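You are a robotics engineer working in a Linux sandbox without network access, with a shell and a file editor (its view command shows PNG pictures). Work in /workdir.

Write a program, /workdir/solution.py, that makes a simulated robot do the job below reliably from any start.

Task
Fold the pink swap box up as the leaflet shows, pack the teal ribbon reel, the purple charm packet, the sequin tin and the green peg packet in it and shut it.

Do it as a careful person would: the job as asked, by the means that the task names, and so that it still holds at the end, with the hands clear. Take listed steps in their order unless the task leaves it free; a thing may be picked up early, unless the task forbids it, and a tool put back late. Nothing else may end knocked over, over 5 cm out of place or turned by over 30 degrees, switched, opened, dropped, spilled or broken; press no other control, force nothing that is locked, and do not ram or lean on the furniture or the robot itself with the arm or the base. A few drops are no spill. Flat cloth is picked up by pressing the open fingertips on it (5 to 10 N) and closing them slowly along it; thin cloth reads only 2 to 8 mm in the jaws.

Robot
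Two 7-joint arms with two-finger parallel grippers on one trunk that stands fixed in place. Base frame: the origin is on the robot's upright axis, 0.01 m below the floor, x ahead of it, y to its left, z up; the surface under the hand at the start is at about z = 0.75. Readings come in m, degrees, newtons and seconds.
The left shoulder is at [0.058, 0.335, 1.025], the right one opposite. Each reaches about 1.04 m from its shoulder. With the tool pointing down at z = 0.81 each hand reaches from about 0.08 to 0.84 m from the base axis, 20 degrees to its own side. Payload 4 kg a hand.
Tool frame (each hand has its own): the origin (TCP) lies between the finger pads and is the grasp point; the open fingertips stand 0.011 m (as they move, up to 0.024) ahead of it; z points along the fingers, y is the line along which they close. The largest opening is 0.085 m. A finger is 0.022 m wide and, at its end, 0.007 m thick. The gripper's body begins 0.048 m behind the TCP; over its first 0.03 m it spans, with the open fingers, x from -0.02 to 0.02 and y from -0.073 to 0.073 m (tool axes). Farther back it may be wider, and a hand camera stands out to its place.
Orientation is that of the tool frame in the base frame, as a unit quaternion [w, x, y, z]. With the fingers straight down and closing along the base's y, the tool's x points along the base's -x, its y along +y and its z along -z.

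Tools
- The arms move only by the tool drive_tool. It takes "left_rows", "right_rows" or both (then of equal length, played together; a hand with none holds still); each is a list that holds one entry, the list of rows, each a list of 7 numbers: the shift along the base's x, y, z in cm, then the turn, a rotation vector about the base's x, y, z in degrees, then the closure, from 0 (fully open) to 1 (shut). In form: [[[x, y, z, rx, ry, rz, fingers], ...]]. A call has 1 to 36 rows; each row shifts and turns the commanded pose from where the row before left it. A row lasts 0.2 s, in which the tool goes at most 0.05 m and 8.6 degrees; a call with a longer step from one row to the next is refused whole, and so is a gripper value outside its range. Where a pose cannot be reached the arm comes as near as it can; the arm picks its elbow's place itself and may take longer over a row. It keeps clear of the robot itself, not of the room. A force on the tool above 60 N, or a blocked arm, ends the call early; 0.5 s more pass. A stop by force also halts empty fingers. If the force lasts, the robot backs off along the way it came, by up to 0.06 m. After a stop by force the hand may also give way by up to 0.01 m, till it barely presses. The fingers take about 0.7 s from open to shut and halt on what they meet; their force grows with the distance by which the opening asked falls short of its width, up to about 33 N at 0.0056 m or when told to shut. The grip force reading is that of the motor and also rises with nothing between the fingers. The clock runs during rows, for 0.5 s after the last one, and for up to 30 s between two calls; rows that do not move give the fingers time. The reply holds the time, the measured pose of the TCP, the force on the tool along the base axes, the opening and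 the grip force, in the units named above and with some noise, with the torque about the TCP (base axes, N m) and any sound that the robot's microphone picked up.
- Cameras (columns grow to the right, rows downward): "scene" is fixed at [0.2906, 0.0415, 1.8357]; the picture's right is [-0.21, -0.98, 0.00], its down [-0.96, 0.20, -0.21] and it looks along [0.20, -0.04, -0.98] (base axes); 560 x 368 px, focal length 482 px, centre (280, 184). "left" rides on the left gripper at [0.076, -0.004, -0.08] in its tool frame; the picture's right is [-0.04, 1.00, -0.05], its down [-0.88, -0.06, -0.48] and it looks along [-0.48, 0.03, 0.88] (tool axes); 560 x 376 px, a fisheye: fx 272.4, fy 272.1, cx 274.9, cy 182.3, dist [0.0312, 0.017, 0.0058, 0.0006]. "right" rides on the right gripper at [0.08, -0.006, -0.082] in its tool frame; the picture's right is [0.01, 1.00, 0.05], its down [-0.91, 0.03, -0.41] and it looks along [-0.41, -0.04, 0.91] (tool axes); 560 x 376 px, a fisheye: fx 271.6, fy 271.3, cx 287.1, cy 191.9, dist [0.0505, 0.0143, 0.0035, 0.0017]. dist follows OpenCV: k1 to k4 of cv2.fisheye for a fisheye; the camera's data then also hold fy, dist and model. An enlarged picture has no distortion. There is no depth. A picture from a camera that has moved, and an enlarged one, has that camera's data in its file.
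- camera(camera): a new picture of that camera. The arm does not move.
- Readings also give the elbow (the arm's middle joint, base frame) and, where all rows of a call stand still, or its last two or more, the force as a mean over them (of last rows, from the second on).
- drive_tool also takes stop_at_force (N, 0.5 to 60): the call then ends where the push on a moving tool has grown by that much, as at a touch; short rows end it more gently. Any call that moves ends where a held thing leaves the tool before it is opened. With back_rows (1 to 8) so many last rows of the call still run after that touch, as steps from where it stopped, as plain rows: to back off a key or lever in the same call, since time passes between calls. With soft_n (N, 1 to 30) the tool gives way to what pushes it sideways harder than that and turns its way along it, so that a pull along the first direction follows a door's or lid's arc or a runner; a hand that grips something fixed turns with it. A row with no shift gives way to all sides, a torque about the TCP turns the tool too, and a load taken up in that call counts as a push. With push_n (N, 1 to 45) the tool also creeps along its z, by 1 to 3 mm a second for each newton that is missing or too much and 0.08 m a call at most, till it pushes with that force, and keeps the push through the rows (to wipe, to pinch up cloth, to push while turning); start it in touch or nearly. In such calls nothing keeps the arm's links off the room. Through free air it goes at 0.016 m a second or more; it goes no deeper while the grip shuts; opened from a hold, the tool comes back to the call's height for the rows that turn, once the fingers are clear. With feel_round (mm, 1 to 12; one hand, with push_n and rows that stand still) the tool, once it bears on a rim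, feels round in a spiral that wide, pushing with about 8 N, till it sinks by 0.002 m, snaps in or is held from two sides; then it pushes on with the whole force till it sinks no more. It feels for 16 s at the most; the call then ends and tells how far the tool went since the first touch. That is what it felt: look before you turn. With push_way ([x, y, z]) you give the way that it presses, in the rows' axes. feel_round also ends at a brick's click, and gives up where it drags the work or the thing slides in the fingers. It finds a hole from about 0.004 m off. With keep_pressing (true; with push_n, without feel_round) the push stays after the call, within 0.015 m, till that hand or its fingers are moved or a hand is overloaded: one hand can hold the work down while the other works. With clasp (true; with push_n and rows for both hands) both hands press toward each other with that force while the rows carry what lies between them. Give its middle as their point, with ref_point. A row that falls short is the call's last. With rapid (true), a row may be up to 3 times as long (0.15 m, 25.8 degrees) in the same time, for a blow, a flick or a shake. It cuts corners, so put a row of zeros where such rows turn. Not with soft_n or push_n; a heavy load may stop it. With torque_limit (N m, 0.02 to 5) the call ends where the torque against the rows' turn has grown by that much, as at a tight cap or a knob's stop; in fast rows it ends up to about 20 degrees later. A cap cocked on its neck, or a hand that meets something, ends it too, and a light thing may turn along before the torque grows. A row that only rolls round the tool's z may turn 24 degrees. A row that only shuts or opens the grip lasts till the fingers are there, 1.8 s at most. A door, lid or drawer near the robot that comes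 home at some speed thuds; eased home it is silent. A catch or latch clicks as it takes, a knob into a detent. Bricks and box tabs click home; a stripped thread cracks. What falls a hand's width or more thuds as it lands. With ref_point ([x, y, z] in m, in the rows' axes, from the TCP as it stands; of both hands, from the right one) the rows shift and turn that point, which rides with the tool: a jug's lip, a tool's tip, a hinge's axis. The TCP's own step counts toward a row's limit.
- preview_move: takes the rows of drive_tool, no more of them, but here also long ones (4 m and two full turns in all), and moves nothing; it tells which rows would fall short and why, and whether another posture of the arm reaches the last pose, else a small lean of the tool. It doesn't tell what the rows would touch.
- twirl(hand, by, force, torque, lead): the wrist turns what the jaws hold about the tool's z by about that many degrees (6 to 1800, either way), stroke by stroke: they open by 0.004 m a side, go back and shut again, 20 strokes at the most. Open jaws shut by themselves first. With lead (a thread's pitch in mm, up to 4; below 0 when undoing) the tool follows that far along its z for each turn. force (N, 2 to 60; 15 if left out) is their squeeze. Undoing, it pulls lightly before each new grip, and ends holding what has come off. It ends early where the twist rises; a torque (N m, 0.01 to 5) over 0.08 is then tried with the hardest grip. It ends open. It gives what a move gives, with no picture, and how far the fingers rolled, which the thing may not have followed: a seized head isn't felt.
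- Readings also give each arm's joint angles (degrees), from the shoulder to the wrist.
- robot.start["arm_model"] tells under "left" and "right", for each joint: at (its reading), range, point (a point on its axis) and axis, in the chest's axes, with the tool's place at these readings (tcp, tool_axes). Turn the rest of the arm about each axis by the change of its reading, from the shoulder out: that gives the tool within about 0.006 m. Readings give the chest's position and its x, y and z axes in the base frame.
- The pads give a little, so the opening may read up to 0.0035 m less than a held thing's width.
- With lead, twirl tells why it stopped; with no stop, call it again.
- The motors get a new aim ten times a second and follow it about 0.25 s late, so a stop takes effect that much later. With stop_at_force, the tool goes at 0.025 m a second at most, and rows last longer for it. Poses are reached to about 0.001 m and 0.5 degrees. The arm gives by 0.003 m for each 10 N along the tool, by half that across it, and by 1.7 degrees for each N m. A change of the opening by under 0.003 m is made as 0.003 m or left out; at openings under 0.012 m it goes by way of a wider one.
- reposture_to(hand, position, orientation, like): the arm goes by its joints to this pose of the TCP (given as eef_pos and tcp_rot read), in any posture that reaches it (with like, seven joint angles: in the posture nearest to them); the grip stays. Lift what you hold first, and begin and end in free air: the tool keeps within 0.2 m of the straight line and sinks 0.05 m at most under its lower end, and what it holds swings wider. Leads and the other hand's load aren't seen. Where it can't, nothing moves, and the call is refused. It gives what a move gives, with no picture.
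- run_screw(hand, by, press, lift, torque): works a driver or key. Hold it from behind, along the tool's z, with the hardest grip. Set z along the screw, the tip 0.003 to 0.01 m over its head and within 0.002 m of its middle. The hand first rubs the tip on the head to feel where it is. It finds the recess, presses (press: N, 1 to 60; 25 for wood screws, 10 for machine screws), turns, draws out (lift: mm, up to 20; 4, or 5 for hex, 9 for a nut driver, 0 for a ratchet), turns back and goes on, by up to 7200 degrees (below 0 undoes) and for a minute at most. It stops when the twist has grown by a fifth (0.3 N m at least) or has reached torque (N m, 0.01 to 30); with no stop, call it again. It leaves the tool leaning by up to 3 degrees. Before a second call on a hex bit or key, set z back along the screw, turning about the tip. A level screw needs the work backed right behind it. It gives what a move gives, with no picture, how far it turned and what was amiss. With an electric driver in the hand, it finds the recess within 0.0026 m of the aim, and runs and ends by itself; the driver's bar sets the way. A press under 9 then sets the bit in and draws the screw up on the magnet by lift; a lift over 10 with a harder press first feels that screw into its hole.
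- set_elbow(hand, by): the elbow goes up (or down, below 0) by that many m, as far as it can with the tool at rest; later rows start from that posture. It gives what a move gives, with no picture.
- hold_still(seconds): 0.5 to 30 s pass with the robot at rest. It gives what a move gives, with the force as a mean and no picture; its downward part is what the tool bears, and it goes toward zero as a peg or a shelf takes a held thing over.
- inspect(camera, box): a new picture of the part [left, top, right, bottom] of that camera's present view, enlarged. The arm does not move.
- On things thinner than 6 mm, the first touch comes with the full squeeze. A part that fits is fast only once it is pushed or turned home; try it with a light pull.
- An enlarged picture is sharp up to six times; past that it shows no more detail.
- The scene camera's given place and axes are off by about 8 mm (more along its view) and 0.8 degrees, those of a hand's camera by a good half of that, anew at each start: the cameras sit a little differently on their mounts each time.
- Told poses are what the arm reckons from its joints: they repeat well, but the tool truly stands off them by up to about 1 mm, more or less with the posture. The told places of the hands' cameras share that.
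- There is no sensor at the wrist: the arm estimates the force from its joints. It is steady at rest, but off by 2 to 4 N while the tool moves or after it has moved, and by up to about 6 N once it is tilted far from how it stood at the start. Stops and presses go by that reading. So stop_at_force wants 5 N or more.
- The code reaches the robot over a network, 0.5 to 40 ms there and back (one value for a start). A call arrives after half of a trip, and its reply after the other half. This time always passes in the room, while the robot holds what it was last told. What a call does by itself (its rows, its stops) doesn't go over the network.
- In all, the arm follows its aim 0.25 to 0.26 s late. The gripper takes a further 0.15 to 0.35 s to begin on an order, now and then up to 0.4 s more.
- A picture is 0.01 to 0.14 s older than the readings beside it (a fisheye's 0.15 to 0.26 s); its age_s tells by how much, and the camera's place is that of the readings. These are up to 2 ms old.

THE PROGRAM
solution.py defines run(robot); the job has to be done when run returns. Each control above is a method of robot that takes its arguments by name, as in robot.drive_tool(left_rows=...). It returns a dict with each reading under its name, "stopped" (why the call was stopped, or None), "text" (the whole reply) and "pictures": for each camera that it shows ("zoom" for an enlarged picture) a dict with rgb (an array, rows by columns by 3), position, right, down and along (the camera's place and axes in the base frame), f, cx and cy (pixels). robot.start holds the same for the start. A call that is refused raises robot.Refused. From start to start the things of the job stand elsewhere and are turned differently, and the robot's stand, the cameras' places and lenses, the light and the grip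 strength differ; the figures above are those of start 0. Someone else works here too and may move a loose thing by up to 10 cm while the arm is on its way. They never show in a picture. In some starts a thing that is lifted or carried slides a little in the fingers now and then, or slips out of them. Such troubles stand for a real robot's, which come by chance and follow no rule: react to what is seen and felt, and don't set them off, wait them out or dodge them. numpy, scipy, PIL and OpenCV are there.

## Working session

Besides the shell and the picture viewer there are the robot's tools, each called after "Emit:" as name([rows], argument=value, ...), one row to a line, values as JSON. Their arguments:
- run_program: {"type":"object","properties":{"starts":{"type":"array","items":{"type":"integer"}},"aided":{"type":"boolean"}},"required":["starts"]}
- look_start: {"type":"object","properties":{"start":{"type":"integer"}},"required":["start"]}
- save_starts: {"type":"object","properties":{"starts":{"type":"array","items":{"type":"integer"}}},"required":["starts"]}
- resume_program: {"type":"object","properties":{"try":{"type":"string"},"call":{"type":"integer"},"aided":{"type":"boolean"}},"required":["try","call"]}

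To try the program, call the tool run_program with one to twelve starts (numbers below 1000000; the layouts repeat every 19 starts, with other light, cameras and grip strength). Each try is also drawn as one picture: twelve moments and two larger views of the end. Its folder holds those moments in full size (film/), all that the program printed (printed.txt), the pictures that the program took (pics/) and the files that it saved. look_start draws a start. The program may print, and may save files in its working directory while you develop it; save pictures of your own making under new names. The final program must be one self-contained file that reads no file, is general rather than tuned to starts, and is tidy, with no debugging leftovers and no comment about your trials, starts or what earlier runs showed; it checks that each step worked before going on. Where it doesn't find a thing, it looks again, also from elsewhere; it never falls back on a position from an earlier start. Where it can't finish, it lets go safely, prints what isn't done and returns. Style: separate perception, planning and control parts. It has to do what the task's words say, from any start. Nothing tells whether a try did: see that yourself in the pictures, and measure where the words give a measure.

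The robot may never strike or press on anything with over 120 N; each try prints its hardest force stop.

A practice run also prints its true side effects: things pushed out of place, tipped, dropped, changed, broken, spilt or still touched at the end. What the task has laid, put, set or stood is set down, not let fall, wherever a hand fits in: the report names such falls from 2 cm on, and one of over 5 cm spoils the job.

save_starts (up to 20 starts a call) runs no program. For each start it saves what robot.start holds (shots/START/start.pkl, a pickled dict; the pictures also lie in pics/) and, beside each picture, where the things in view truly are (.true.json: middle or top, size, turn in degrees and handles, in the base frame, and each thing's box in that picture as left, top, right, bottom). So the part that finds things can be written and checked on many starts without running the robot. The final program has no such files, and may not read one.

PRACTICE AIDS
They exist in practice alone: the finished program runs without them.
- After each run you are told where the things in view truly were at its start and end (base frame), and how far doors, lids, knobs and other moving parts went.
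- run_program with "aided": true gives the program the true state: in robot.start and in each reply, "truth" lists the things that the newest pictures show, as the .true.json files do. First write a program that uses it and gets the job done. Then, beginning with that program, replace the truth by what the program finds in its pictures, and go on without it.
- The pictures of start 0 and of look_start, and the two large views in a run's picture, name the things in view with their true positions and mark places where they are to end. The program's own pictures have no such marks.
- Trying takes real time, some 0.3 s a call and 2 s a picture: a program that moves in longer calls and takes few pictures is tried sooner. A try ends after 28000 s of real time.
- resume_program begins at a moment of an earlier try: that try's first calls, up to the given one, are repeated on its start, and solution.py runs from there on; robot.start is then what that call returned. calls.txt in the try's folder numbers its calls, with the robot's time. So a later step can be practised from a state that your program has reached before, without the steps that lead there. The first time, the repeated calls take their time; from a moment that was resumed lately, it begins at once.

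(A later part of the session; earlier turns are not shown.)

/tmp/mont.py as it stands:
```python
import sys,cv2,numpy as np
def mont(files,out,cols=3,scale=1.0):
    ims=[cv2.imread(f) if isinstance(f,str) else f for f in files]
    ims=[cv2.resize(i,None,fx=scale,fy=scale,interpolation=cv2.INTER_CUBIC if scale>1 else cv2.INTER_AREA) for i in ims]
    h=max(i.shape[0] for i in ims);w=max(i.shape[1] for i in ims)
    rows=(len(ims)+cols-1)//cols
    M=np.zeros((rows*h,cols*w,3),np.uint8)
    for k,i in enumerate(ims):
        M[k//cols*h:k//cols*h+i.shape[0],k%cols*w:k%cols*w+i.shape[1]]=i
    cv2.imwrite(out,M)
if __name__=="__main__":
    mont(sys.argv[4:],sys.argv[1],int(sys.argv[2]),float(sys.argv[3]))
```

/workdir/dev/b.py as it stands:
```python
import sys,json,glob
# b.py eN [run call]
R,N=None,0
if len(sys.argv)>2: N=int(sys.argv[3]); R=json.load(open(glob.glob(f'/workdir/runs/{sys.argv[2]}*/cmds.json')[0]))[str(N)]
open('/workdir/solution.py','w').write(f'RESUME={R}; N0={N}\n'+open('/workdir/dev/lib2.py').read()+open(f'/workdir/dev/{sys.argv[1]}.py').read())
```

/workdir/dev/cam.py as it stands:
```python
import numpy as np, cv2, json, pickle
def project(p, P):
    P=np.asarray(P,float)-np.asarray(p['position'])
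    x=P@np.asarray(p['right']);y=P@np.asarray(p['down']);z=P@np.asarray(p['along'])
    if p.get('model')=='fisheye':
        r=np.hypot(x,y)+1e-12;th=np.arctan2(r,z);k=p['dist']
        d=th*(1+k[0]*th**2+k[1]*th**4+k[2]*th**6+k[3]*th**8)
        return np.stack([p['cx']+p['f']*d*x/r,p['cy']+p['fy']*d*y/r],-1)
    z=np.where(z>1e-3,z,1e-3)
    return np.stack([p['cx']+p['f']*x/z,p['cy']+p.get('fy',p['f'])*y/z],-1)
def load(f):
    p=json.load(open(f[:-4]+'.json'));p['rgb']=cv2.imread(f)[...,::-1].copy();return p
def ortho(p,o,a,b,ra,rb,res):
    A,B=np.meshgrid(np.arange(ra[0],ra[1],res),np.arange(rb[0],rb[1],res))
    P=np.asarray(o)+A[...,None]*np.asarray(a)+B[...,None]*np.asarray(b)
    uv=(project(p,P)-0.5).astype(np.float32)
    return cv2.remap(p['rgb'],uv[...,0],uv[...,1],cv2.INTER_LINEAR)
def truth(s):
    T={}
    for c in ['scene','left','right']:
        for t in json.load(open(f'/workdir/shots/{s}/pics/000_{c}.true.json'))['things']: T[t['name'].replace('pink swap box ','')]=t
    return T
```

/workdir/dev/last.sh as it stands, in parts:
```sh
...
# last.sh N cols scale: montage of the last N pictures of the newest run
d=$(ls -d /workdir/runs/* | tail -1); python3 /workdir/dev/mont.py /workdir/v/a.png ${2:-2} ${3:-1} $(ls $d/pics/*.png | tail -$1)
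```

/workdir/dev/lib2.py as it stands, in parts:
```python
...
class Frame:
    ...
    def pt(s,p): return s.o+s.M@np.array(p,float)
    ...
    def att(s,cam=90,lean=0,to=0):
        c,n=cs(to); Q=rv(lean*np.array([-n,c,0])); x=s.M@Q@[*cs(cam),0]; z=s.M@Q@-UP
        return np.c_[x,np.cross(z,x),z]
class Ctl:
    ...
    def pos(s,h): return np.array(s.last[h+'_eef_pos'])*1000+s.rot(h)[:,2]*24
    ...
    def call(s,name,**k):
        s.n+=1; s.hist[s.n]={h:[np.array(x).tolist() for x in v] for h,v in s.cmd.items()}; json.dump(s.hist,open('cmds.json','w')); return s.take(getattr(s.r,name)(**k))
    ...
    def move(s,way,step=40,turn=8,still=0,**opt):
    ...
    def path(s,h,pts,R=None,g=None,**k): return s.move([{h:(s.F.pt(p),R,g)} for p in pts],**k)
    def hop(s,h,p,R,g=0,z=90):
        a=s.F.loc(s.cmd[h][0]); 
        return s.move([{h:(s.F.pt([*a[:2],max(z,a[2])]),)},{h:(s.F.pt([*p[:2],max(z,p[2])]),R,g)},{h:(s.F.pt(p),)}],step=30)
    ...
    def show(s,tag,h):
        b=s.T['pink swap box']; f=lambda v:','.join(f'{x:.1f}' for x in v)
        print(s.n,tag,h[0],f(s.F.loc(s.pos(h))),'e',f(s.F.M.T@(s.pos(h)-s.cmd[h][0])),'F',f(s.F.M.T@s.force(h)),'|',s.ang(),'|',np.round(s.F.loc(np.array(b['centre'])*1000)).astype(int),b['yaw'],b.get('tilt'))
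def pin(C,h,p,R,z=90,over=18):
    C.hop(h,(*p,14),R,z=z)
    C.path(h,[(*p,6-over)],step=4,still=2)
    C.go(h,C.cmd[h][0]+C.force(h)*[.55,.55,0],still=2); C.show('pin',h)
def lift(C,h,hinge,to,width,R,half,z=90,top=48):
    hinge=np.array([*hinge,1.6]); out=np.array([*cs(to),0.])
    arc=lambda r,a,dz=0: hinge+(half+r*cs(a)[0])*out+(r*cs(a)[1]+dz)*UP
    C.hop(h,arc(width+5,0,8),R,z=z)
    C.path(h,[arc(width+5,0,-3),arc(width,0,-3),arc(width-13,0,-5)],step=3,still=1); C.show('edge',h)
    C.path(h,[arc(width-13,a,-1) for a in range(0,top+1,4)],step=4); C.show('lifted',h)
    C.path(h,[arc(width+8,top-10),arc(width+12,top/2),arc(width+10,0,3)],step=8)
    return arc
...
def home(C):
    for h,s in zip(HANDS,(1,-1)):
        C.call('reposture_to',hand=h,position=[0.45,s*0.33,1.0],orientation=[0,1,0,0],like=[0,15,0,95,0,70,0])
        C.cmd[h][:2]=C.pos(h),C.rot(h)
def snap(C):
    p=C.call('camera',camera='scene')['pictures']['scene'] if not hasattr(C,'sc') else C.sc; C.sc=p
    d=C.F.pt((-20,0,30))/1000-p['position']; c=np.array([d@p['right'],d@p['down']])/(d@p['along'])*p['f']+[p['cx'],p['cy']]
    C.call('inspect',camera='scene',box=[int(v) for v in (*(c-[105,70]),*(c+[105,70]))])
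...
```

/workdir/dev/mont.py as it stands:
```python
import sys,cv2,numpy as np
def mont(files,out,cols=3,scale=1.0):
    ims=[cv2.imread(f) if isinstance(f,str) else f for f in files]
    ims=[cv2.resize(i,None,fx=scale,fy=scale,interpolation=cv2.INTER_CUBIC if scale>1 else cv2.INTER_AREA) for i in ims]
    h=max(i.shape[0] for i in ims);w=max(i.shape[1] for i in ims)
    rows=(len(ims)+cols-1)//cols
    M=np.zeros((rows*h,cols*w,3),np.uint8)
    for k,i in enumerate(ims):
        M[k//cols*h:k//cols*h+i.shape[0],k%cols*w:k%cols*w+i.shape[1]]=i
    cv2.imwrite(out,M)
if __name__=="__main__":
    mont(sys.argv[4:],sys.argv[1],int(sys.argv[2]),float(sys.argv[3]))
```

Emit:
resume_program(try="032_start0", call=127, aided=true)

```text
start 0: the program ran to its end; ended at 390 s after 27 calls; force stops 0; side effects: swap box lid is still touched; swap box flap is still touched; picture: runs/033_start0/film.png
truly, at the start (base frame, m): pink swap box middle [0.48, 0.058, 0.751], turned -176.0 degrees; teal ribbon reel middle [0.595, 0.382, 0.759], turned 146.0 degrees; pink swap box inside top [0.48, 0.057, 0.753], turned -176.0 degrees; purple charm packet middle [0.643, -0.376, 0.759], turned -118.0 degrees; sequin tin middle [0.426, 0.412, 0.76], turned 52.0 degrees; green peg packet middle [0.497, -0.311, 0.758], turned 176.0 degrees; pink swap box wall top middle [0.471, 0.196, 0.751], turned to -0.0 degrees (shut 90.0, open 0.0); pink swap box inner wall middle [0.47, 0.223, 0.751], turned to 0.0 degrees (shut 90.0, open 0.0); pink swap box front wall middle [0.473, 0.169, 0.751], turned to -0.0 degrees (shut 90.0, open 0.0); pink swap box left front ear middle [0.578, 0.177, 0.751], turned to -0.0 degrees (shut 90.0, open 0.0); pink swap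 box right front ear middle [0.368, 0.164, 0.751], turned to -0.0 degrees (shut 90.0, open 0.0); pink swap box right lid wing middle [0.398, -0.167, 0.751], turned to 0.0 degrees (shut 90.0, open 0.0); pink swap box lid middle [0.493, -0.158, 0.751], turned to 0.0 degrees (shut 90.0, open 0.0); pink swap box left side middle [0.585, 0.065, 0.751], turned to 0.0 degrees (shut 90.0, open 0.0); pink swap box lid flap middle [0.5, -0.258, 0.751], turned to 0.0 degrees (shut 90.0, open 0.0); pink swap box right back ear middle [0.382, -0.058, 0.751], turned to 0.0 degrees (shut 90.0, open 0.0)
truly, at the end (base frame, m): pink swap box middle [0.48, 0.106, 0.752], turned -176.0 degrees; teal ribbon reel middle [0.595, 0.382, 0.759], turned 146.0 degrees; pink swap box inside top [0.48, 0.105, 0.753], turned -176.0 degrees; purple charm packet middle [0.643, -0.376, 0.759], turned -118.0 degrees; sequin tin middle [0.426, 0.412, 0.76], turned 52.0 degrees; green peg packet middle [0.451, -0.498, 0.758], turned 168.0 degrees; pink swap box lid flap middle [0.489, -0.018, 0.964], turned to -0.4 degrees (shut 90.0, open 0.0); pink swap box lid middle [0.489, -0.018, 0.863], turned to 51.2 degrees (shut 90.0, open 0.0); pink swap box left lid wing middle [0.584, -0.01, 0.867], turned to 0.0 degrees (shut 90.0, open 0.0); pink swap box right lid wing middle [0.406, -0.006, 0.866], turned to 73.2 degrees (shut 90.0, open 0.0); pink swap box right side middle [0.398, 0.1, 0.776], turned to 88.9 degrees (shut 90.0, open 0.0); pink swap box left back ear middle [0.541, 0.025, 0.776], turned to 84.4 degrees (shut 90.0, open 0.0); pink swap box back wall middle [0.488, 0.001, 0.767], turned to 38.5 degrees (shut 90.0, open 0.0); pink swap box right back ear middle [0.431, 0.017, 0.776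], turned to 84.5 degrees (shut 90.0, open 0.0); pink swap box wall top middle [0.473, 0.19, 0.8], turned to 83.4 degrees (shut 90.0, open 0.0); pink swap box left side middle [0.561, 0.113, 0.776], turned to 88.8 degrees (shut 90.0, open 0.0)
truly, parts that move: pink swap box wall top turns from 90 (shut) to 0 (open) degrees: -0 at the start, -0 to 93.5 on the way, 83.4 at the end; pink swap box inner wall turns from 90 (shut) to 0 (open) degrees: 0 at the start, 0 to 95.8 on the way, 95.7 at the end; pink swap box front wall turns from 90 (shut) to 0 (open) degrees: -0 at the start, -0 to 89.4 on the way, 89.4 at the end; pink swap box left front ear turns from 90 (shut) to 0 (open) degrees: -0 at the start, -0 to 89.8 on the way, 89.8 at the end; pink swap box right front ear turns from 90 (shut) to 0 (open) degrees: -0 at the start, -0 to -0 on the way, -0 at the end; pink swap box right lid wing turns from 90 (shut) to 0 (open) degrees: 0 at the start, 0 to 123.6 on the way, 73.2 at the end; pink swap box lid turns from 90 (shut) to 0 (open) degrees: 0 at the start, 0 to 74.8 on the way, 51.2 at the end; pink swap box left side turns from 90 (shut) to 0 (open) degrees: 0 at the start, 0 to 89.6 on the way, 88.8 at the end
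129 open r -82.2,-2.5,227.7 e 1.8,-2.5,-2.3 F 0.2,-1.6,-2.3 | bwall=50 fwall=89 iwall=96 lbear=86 lfear=90 lside=89 lid=49 lflap=6 rbear=86 rside=89 wtop=83 | [0 0 1] -176.0 0
130 lean r -81.6,2.2,217.1 e 2.4,-2.8,-2.9 F 2.6,-1.2,-0.2 | bwall=48 lid=52 | [0 0 1] -176.0 0
131 down r -81.6,2.6,197.4 e 2.4,-2.4,-2.6 F 1.8,-2.7,2.0 | bwall=41 lbear=85 lid=62 lflap=5 rbear=85 | [0 0 1] -176.0 0
132 down r -82.0,2.4,188.6 e 2.0,-2.6,-1.4 F 1.7,-3.7,3.0 | bwall=30 lbear=83 lid=75 lflap=3 rbear=83 | [0 0 1] -176.0 0
133 grip r -82.1,2.5,188.3 e 1.9,-2.5,-1.7 F 2.0,-3.8,2.0 | bwall=32 lflap=-16 | [0 0 1] -176.0 0
135 A off l 60.3,-0.8,119.2 e 0.3,-0.8,-0.8 F 1.3,1.4,-2.0 |  | [2 0 1] -176.0 0
136 behind l -114.5,-104.7,176.3 e 0.5,-0.8,-0.7 F 2.6,0.7,-1.2 | bwall=30 lbear=83 lflap=-15 | [4 0 1] -176.0 0
[26.9, 45.1, -3.5, 58.7, -10.8, 68.4, -30.4]
137 w l -93.0,-109.9,176.7 e 0.6,-0.8,-0.3 F -0.4,0.6,-0.7 |  | [5 0 1] -176.0 0
137 B 2.9 r -82.0,2.4,188.3 e 2.0,-2.6,-1.7 F 2.1,-1.4,2.2 |  | [5 0 1] -176.0 0
138 w l -60.3,-99.8,176.6 e 0.1,-1.5,-0.4 F 0.8,0.5,-2.8 | lfear=90 lflap=-14 | [6 1 1] -176.0 0
138 B 2.9 r -82.0,2.4,188.3 e 2.0,-2.6,-1.7 F 2.2,-2.3,2.1 |  | [6 1 1] -176.0 0
139 w l -61.1,-58.5,176.6 e 0.4,-0.9,-0.4 F 1.5,1.6,-2.7 |  | [7 0 1] -176.0 0
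139 B 2.9 r -82.0,2.4,188.3 e 2.0,-2.6,-1.7 F 2.2,-1.8,2.5 |  | [7 0 1] -176.0 0
141 rest l 60.0,-140.8,176.5 e 0.0,-0.8,-0.5 F 1.2,0.6,-3.2 | bwall=27 lbear=82 lid=74 lflap=-11 | [16  0  1] -176.0 0
146 regrip r -82.1,-2.7,183.4 e 1.9,-2.7,-2.6 F -1.3,-1.1,0.2 | bwall=39 lbear=84 lid=50 lflap=1 rbear=85 | [46  0  2] -176.0 0
147 behind l -109.6,102.3,175.0 e 0.4,-1.6,-2.0 F -0.8,-0.4,-3.3 | rside=89 | [45  0  1] -176.0 0
[94.4, 28.9, 27.3, 108.9, 43.4, 42.1, -107.8]
148 w l -87.9,105.5,175.8 e 0.0,-1.5,-1.2 F -0.1,-2.3,-2.4 |  | [45 -1  1] -176.0 0
148 B 2.9 r -81.8,-2.5,183.4 e 2.2,-2.5,-2.6 F -0.9,-0.8,0.5 |  | [45 -1  1] -176.0 0
149 w l -62.9,95.1,176.3 e -3.6,2.7,-0.7 F -6.6,4.8,-2.4 | bwall=38 lflap=1 rbear=84 rlwing=35 | [ 49 -14   3] -179.0 1
149 B 3.5 r -80.8,-6.6,183.4 e 3.2,-6.6,-2.6 F 3.9,-6.8,0.3 |  | [ 49 -14   3] -179.0 1
150 w l -62.4,58.2,176.8 e 1.4,1.7,-0.2 F 1.9,5.0,2.0 | bwall=35 lid=55 rlwing=122 | [41 -7  3] -176.0 1
150 B 2.9 r -85.4,-6.1,181.9 e -1.4,-6.1,-4.1 F -2.1,-5.6,0.0 |  | [41 -7  3] -176.0 1
152 rest l 60.4,139.0,175.7 e 0.4,-1.0,-1.3 F 1.0,-0.6,-2.4 | bwall=38 lid=51 rlwing=73 | [43 -1  2] -176.0 0
```

```bash
cd /workdir && cat > /tmp/c2.py <<'EOF'
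import sys; sys.path.insert(0,'/workdir/dev')
from cam import *
from mont import mont
ims=[]
for s in range(19):
    T=truth(s); b=T['pink swap box']; print(s,b['centre'],b['yaw'])
    p=pickle.load(open(f'/workdir/shots/{s}/start.pkl','rb'))['pictures']['scene']
    im=ortho(p,[0,0,b['centre'][2]],[0,-1,0],[-1,0,0],(-0.75,0.75),(-1.0,-0.1),0.004)[...,::-1].copy()
    for x in(0.3,0.4,0.5,0.6): cv2.line(im,(0,int((1-x)/0.004)),(375,int((1-x)/0.004)),(255,0,0) if x!=0.5 else (0,0,255),1)
    cv2.line(im,(187,0),(187,225),(255,0,0),1); cv2.putText(im,str(s),(3,20),0,0.7,(0,0,255),2); ims.append(im)
mont(ims,'/workdir/v/a.png',4,1)
EOF
python3 /tmp/c2.py
```

```text
0 [0.48, 0.058, 0.751] -176.0
1 [0.507, -0.028, 0.746] -176.0
2 [0.49, 0.122, 0.738] 155.0
3 [0.651, -0.078, 0.732] 163.0
4 [0.403, 0.144, 0.74] 176.0
5 [0.493, 0.102, 0.733] -159.0
6 [0.4, 0.136, 0.746] 170.0
7 [0.518, -0.134, 0.737] -175.0
8 [0.506, -0.081, 0.744] -9.0
9 [0.544, 0.028, 0.739] 174.0
10 [0.484, -0.096, 0.744] -20.0
11 [0.55, 0.12, 0.748] -145.0
12 [0.502, 0.056, 0.733] 171.0
13 [0.562, 0.046, 0.747] 16.0
14 [0.52, 0.113, 0.744] 162.0
15 [0.579, 0.137, 0.733] -150.0
16 [0.482, 0.017, 0.74] -150.0
17 [0.584, 0.108, 0.748] 155.0
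18 [0.496, 0.243, 0.747] -170.0
```

View /workdir/v/a.png

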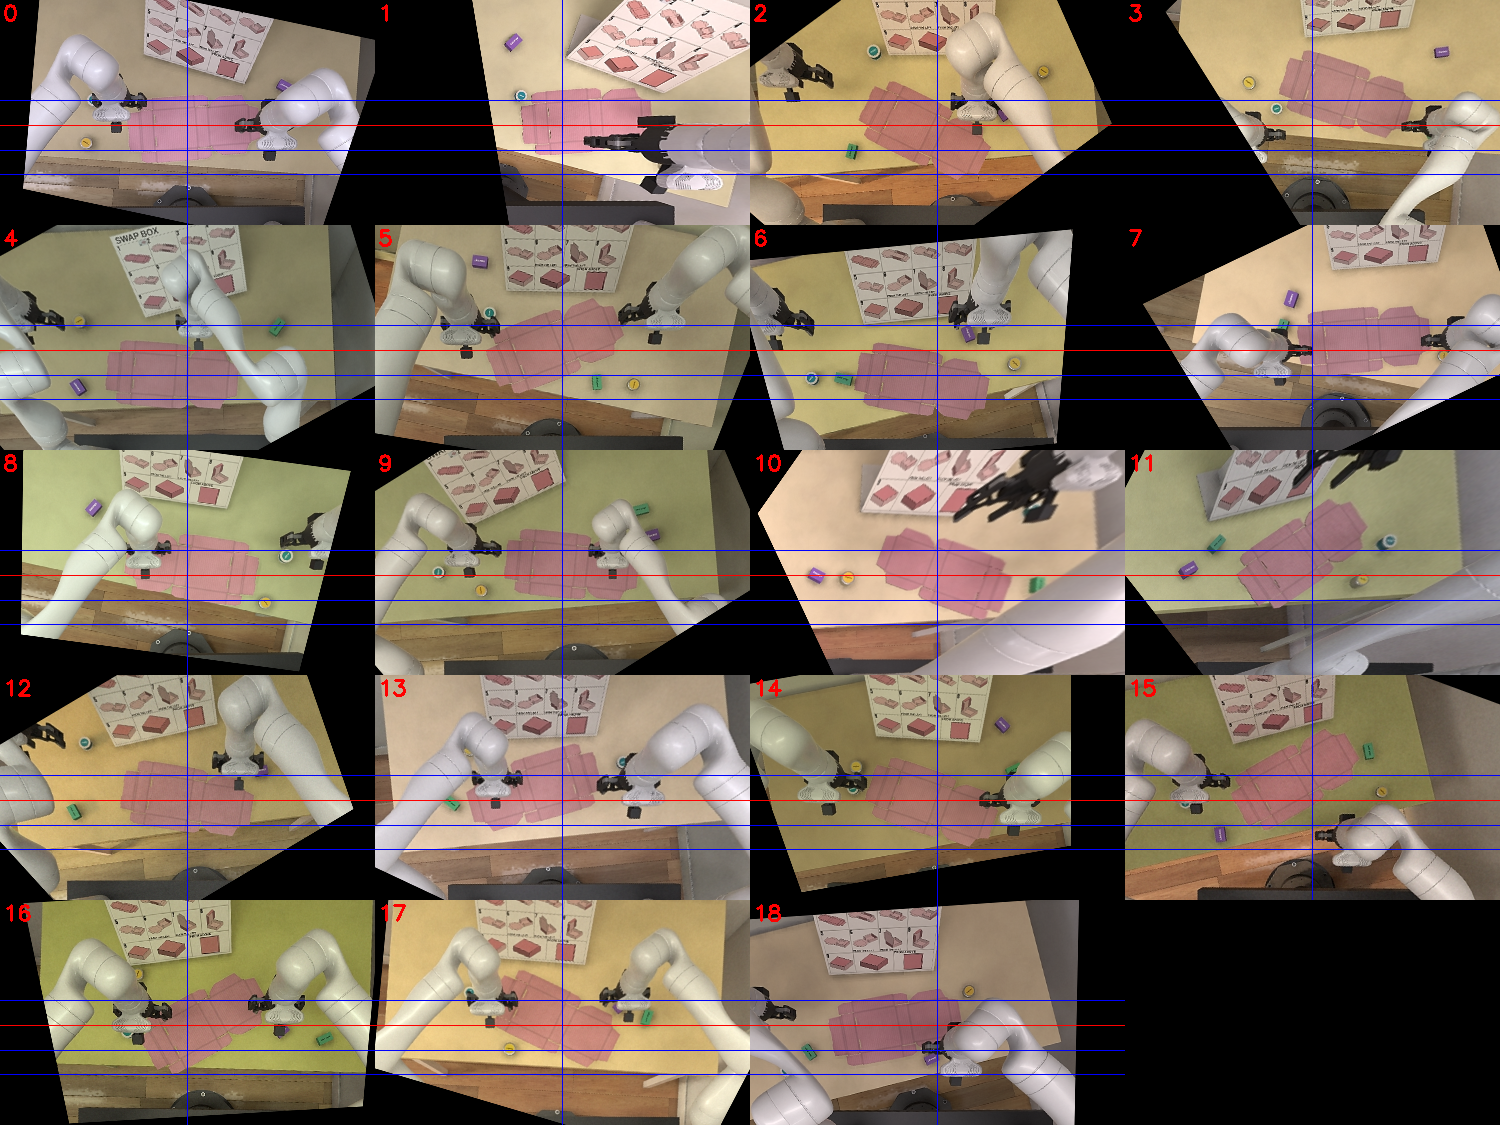

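```bash
cd /workdir
cat > dev/e15.py <<'EOF'
def tf(C):
    b=C.T['pink swap box']; c=np.array(b['centre'])*1000; return Frame([c[0],c[1],C.z],b['yaw']-90)
def run(robot):
    C=Ctl(robot); C.z=C.T['pink swap box']['centre'][2]*1000-1.5; F=C.F=tf(C); A,B=F.A,F.B
    home(C)
    both=lambda F,z:{A:(F.pt((40,0,z)),F.att(270,15,0),0),B:(F.pt((-215,0,z)),F.att(270,15,180),0)}
    C.move([both(F,60),both(F,12)],step=30); C.move([both(F,-3)],step=4); C.show('press',A); C.show('press',B)
    G=Frame([470,80*F.side,C.z],90*F.side); y0=np.degrees(np.arctan2(F.M[1,0],F.M[0,0]))
    C.move([both(Frame(F.o+(G.o-F.o)*t,y0+(90*F.side-y0)*t),-3) for t in np.linspace(0,1,9)[1:]],step=12,still=2); C.F=G; C.show('dragged',A); C.show('dragged',B)
    C.move([both(G,60)],step=10); C.show('off',A)
    C.path(A,[(40,0,8)]); C.path(A,[(40,0,-8)],step=2,stop_at_force=6); C.z=C.pos(A)[2]-3.1; print('z',C.z-G.o[2])
    F=C.F=tf(C); C.hop(A,(100,0,80),F.att(270))
    pin(C,B,(-15,0),F.att(270,38,180))
    h=A; w=48.5
    arc=lift(C,h,(25,-81.5),-90,w,F.att(270,2,-90),11,70); C.show('off',h)
    C.path(h,[arc(w+2,0),arc(w-8,0)]+[arc(w-11,a) for a in np.linspace(10,90,9)],step=7); C.show('90',h)
    C.path(h,[arc(w-11,a) for a in np.linspace(100,150,6)],step=7); C.show('over',h)
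    for t in(0,10,30):
        if t: C.path(h,[arc(w-11,a) for a in np.linspace(40,150,9)],step=12); C.call('hold_still',seconds=t); C.show('over',h)
        C.path(h,[arc(w-11,a) for a in np.linspace(150,40,9)],step=12); C.show('rest',h)
EOF
python3 dev/b.py e15
```

```text
(no output)
```

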